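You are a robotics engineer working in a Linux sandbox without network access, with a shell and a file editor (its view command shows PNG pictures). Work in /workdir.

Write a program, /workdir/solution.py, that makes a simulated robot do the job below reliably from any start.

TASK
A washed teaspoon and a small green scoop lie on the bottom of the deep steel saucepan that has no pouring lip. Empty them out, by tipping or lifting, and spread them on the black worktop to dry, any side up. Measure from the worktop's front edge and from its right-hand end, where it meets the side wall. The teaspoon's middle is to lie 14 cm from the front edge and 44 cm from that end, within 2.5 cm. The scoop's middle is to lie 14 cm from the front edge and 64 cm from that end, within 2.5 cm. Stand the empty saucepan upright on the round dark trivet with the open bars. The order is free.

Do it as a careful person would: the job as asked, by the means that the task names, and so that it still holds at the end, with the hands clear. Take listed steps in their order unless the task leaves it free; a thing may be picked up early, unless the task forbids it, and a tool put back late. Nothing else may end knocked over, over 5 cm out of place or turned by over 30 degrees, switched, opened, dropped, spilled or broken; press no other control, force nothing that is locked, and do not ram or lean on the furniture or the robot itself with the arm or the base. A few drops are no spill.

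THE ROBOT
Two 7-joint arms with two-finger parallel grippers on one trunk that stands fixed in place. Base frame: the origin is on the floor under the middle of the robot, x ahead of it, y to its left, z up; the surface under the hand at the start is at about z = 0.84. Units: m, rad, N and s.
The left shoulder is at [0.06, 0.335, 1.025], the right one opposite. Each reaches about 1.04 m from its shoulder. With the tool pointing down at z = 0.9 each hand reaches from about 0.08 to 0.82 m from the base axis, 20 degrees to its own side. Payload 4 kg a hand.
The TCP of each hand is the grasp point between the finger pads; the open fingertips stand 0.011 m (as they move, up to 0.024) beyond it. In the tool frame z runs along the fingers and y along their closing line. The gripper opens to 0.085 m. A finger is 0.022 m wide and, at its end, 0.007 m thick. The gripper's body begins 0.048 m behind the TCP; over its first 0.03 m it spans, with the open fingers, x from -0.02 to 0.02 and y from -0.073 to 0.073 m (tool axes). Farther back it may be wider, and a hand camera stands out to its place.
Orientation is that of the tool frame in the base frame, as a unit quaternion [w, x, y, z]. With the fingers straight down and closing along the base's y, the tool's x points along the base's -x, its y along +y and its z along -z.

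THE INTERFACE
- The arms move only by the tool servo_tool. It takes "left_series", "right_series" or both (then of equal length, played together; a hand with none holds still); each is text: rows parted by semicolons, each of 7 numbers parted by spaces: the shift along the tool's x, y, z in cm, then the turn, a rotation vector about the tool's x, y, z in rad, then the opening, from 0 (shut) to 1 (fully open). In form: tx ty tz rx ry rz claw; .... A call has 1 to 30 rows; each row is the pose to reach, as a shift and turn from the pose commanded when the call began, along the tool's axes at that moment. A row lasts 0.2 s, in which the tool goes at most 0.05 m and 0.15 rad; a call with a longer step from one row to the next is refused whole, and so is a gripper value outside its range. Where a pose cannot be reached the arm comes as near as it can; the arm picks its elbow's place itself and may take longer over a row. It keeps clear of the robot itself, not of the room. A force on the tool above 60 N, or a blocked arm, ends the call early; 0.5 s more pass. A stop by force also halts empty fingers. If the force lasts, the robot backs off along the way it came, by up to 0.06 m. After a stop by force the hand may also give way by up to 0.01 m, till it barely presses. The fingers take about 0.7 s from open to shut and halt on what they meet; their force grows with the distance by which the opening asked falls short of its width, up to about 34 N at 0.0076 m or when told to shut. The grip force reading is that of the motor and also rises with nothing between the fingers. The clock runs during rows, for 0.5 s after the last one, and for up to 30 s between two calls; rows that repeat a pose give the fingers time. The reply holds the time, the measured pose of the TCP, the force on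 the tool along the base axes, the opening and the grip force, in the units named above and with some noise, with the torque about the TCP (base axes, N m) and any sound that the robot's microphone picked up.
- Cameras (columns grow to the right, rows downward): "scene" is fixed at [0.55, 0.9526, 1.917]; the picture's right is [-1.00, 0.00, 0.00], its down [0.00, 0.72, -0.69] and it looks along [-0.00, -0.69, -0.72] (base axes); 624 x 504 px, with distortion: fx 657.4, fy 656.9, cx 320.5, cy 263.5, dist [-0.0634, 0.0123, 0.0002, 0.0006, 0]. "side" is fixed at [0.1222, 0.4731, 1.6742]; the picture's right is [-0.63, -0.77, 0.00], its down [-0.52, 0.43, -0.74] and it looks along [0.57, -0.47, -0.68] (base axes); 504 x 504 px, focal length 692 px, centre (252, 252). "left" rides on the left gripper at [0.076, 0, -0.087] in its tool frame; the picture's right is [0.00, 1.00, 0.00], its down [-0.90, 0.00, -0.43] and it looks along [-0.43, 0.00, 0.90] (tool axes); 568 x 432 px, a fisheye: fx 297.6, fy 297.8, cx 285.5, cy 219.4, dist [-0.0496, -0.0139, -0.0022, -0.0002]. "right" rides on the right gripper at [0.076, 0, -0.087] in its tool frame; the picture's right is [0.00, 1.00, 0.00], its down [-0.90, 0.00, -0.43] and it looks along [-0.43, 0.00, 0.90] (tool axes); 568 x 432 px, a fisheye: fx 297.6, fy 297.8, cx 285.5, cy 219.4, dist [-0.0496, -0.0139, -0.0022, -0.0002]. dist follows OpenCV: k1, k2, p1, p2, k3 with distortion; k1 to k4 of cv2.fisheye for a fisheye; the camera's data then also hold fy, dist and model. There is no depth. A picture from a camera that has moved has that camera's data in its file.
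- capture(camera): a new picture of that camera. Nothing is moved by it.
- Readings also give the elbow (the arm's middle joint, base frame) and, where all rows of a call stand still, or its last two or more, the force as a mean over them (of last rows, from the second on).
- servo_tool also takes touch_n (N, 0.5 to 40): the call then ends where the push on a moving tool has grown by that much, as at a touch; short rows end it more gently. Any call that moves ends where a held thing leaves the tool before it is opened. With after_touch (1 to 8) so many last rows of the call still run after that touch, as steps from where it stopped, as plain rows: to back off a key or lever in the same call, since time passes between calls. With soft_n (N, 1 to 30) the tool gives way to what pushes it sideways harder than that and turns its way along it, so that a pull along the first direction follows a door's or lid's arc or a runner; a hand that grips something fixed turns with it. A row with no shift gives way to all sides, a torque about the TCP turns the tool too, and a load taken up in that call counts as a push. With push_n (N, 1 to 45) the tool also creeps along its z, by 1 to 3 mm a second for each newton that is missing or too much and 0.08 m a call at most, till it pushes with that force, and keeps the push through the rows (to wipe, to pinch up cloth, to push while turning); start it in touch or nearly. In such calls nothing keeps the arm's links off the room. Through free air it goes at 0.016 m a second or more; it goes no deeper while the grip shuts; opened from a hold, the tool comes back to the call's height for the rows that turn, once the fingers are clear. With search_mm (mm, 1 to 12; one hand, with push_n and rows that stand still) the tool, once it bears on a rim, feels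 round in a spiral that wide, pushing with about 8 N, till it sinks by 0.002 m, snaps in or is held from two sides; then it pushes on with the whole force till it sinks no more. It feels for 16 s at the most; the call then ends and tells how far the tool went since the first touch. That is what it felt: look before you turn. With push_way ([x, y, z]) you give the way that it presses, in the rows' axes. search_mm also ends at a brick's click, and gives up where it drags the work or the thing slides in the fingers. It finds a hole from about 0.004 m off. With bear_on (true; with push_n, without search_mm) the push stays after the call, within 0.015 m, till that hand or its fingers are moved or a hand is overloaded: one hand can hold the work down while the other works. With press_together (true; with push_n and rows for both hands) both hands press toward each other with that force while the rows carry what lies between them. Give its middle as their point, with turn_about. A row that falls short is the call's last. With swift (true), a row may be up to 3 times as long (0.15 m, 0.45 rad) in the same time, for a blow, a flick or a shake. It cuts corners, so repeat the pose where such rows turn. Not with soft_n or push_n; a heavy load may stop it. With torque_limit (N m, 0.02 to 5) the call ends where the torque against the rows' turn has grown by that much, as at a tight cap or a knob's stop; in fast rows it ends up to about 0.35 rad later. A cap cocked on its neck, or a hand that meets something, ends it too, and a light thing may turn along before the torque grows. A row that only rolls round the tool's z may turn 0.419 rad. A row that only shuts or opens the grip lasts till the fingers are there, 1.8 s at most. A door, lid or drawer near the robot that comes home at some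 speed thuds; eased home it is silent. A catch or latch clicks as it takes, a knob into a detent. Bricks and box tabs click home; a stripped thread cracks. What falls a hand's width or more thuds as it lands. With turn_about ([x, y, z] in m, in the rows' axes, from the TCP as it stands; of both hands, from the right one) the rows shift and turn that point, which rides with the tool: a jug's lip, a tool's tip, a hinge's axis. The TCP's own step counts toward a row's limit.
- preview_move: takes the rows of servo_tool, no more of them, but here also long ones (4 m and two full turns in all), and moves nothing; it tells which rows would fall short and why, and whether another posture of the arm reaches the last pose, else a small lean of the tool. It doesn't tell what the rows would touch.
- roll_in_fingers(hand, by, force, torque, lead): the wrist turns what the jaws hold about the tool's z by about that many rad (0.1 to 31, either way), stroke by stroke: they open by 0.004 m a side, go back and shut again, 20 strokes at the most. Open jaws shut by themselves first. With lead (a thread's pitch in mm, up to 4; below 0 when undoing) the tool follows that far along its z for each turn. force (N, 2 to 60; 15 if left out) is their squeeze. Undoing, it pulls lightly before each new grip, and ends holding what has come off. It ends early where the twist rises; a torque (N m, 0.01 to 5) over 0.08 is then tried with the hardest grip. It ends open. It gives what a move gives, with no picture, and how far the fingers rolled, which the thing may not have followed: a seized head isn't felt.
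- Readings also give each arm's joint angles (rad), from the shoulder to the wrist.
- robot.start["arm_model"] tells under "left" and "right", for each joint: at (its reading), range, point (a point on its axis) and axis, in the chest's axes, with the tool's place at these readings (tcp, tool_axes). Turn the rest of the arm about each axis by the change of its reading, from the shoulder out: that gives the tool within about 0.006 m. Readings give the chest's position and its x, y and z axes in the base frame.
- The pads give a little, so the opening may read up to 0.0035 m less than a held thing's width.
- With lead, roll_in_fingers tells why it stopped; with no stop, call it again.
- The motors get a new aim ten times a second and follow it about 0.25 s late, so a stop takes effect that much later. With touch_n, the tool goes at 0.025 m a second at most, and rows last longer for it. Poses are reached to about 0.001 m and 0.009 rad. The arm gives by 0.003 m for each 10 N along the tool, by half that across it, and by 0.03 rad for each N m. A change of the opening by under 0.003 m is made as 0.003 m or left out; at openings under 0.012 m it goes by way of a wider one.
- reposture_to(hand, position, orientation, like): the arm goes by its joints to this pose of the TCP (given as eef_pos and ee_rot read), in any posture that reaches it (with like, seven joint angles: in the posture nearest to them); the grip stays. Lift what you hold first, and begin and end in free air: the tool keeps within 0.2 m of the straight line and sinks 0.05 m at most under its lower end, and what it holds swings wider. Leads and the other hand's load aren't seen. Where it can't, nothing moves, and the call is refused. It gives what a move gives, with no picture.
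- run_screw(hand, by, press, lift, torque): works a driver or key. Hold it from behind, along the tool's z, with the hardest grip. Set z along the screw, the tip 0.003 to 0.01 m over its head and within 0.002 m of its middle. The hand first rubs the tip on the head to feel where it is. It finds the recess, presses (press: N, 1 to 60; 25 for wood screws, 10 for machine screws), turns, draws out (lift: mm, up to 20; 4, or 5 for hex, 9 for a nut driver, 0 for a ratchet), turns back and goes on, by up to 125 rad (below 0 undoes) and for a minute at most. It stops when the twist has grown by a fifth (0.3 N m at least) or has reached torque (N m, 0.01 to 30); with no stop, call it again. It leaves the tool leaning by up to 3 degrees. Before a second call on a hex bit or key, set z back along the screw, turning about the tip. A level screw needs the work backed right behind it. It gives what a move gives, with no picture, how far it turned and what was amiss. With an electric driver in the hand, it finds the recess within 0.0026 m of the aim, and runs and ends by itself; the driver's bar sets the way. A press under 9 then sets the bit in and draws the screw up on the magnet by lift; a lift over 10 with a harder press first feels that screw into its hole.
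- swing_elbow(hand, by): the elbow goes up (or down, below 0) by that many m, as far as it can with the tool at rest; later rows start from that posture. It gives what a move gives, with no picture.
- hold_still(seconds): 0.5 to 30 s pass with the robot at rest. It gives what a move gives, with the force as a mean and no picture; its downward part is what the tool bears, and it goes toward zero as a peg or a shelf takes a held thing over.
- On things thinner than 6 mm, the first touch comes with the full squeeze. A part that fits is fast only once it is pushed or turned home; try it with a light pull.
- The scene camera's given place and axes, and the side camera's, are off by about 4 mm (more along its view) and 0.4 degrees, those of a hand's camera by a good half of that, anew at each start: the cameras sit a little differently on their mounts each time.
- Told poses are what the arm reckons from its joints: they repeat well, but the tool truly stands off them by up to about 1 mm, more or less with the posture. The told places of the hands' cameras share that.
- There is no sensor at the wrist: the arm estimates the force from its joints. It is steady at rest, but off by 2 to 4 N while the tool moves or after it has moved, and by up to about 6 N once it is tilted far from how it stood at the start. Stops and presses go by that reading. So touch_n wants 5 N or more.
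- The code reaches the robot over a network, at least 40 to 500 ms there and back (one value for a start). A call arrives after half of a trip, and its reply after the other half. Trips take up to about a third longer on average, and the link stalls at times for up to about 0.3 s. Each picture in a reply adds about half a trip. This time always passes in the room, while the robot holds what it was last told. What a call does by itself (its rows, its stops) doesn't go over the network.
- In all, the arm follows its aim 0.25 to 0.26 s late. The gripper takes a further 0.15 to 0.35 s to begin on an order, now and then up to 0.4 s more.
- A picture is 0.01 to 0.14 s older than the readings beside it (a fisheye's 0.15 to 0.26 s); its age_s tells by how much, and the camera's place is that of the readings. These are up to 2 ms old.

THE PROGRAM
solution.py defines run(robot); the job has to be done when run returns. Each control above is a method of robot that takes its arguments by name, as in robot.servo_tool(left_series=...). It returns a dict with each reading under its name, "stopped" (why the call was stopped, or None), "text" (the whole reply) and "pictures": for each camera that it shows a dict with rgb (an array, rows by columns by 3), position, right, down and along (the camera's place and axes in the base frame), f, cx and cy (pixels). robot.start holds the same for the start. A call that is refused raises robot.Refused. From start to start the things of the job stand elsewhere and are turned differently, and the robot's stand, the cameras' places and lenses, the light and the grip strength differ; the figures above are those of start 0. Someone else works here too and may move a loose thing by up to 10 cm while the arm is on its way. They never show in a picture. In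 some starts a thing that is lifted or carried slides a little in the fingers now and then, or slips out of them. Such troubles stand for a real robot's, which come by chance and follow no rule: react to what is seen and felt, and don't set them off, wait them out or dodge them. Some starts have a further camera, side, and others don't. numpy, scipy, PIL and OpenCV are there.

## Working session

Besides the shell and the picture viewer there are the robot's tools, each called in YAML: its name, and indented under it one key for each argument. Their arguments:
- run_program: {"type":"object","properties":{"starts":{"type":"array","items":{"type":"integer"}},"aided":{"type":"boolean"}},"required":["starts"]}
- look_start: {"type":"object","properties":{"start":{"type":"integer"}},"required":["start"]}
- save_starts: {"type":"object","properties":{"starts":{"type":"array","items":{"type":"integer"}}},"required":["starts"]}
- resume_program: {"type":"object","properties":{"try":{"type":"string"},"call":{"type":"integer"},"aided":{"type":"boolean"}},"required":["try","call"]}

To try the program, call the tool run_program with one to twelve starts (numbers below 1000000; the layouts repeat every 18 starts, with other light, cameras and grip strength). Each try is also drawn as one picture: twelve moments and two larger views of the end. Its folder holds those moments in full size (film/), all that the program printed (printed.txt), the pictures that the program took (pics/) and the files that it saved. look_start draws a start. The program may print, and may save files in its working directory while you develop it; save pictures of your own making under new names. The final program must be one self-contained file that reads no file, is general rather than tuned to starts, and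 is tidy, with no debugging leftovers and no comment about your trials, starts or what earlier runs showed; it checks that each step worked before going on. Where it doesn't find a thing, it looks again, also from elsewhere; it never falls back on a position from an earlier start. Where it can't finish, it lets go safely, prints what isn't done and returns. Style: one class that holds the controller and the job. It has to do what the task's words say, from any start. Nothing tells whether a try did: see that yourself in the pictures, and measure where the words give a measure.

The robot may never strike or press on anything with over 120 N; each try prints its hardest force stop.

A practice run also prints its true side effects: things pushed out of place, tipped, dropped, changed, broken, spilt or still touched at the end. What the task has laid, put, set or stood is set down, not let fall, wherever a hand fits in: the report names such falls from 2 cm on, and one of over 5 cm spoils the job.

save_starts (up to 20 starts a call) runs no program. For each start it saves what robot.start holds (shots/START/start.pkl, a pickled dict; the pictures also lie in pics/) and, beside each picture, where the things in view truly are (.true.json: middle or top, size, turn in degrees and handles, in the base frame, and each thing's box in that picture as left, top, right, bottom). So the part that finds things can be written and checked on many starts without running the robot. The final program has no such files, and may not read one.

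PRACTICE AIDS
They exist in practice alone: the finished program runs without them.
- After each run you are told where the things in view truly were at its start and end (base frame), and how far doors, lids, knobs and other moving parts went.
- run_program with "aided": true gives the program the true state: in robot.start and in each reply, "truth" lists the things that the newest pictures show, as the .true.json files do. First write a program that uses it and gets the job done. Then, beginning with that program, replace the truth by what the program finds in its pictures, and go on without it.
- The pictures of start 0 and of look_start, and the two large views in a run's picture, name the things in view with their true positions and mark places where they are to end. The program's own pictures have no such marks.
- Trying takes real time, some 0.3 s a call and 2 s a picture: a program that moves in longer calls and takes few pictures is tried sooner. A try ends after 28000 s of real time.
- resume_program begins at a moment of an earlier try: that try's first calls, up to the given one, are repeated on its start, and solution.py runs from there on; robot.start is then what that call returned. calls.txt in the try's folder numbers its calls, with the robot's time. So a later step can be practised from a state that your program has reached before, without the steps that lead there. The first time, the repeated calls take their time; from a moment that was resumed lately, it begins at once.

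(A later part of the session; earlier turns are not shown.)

```bash
cd /workdir && cmp solution.py dev/final_v2.py && cmp solution.py runs/047_start658044/solution.py && echo "solution.py is the tested file"
python3 - <<'P'
import numpy as np
# spoon, scoop, pan middle + yaw, trivet, worktop top + yaw
R={41234:((.541,-.099),(.538,.1),(.862,-.218,-176),(.95,-.211),(.74,.35,-90)),
52871:((.546,-.101),(.544,.101),(.823,-.218,-143),(.887,-.171),(.74,.35,-90)),
63007:((.54,-.102),(.538,.097),(.712,-.109,143),(.778,-.16),(.74,.35,-90)),
74520:((.486,-.044),(.491,.157),(.832,-.026,162),(.91,-.054),(.69,.4,-90)),
85119:((.49,-.05),(.492,.152),(.589,-.127,179),(.672,-.129),(.69,.4,-90)),
96342:((.54,-.05),(.539,.151),(.915,-.112,-158),(.992,-.082),(.74,.4,-90)),
107785:((.536,-.058),(.535,.145),(.905,-.197,-158),(.991,-.166),(.74,.4,-90)),
218453:((.541,-.101),(.541,.102),(.817,-.22,-143),(.887,-.171),(.74,.35,-90)),
329906:((.536,-.101),(.539,.102),(.906,-.275,-170),(.992,-.262),(.74,.35,-90)),
431278:((.384,-.452),(.533,-.315),(.493,-.826,155),(.567,-.863),(.842,-.276,-135)),
547631:((.494,-.046),(.5,.16),(.825,-.185,180),(.909,-.187),(.69,.4,-90)),
658044:((.491,-.049),(.491,.147),(.827,-.031,165),(.91,-.054),(.69,.4,-90))}
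c=lambda p:complex(*p[:2])
for k,(s,o,p,t,w) in R.items():
    r=np.exp(1j*np.radians(w[2]+90)); g=lambda y:c(w)+r*complex(-.2,y-.89)
    print(k,*(f"{1e3*abs(e):.0f}" for e in (c(s)-g(.44),c(o)-g(.64),c(p)-.083*np.exp(1j*np.radians(p[2]))-c(t))),"mm")
P
for d in runs/04[2347]_*; do grep -H Trouble $d/printed.txt | sed -E 's/runs\/|\/printed.txt//g; s/ \(stopped in row [0-9]+ \([a-z ]+\):/ -/; s/; the commanded.*//'; done; grep -L "All is in place" runs/04[2347]_*/printed.txt; ls -d runs/04[2347]_* | wc -l
```

```text
solution.py is the tested file
41234 1 2 5 mm
52871 6 4 4 mm
63007 2 4 1 mm
74520 7 7 3 mm
85119 0 3 1 mm
96342 0 1 1 mm
107785 9 7 9 mm
218453 1 2 4 mm
329906 4 2 4 mm
431278 2 10 2 mm
547631 6 14 2 mm
658044 1 3 3 mm
042_start3005:Trouble: the left hand fell short - the held thing left the tool
042_start3005:Trouble: the right hand fell short - the held thing left the tool
042_start3006:Trouble: the left hand fell short - the held thing left the tool
043_start3007:Trouble: the right hand fell short - the held thing left the tool
044_start3015:Trouble: the right hand fell short - the held thing left the tool
044_start3017:Trouble: the left hand fell short - the held thing left the tool
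047_start107785:Trouble: the left hand fell short - the held thing left the tool
047_start431278:Trouble: the pan is no longer where it was.
047_start74520:Trouble: the fingers missed the scoop.
30
```

View /workdir/runs/047_start431278/film.png

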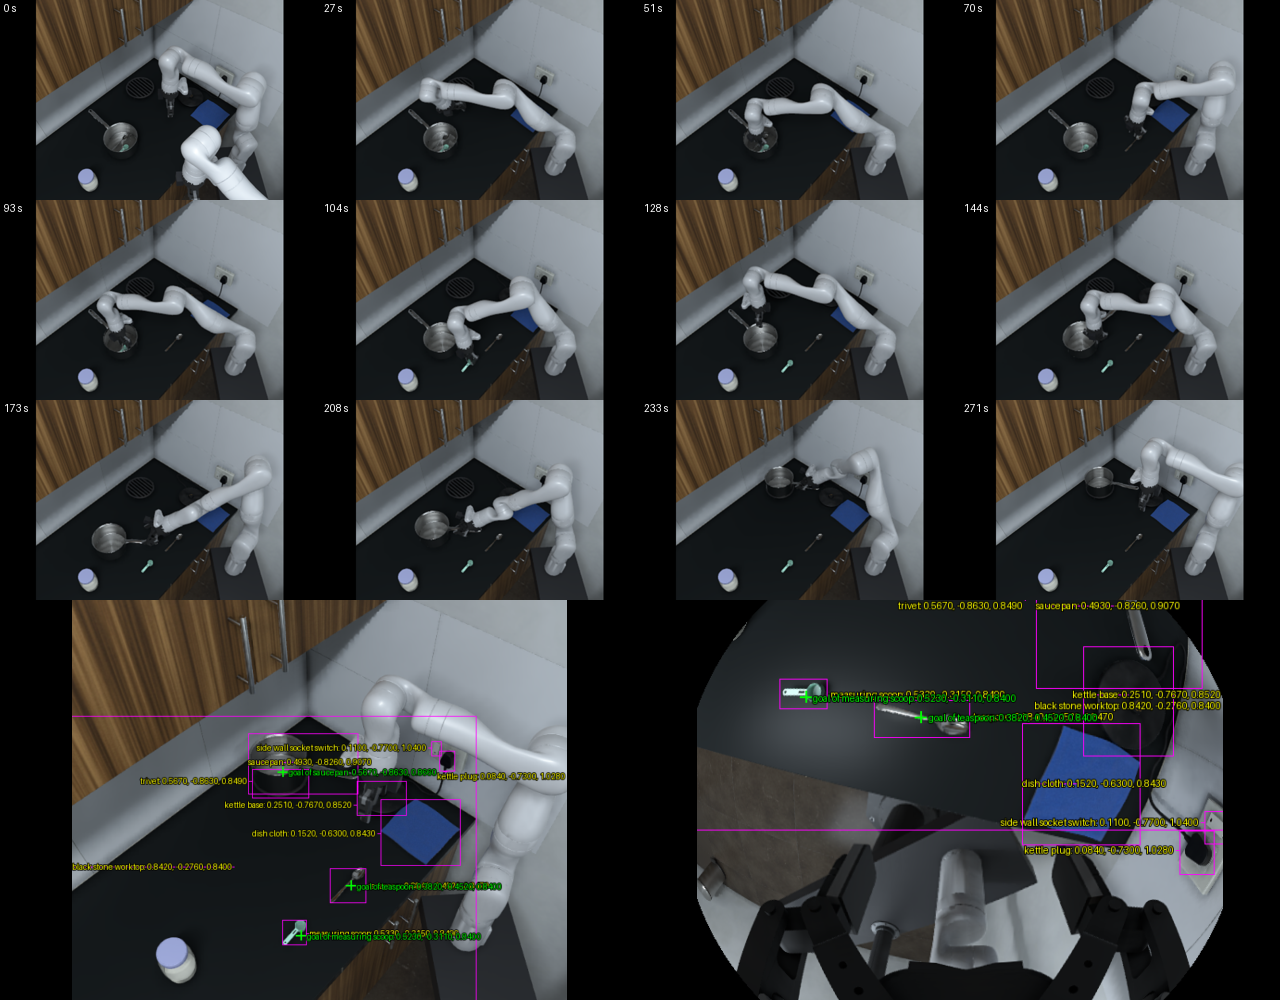

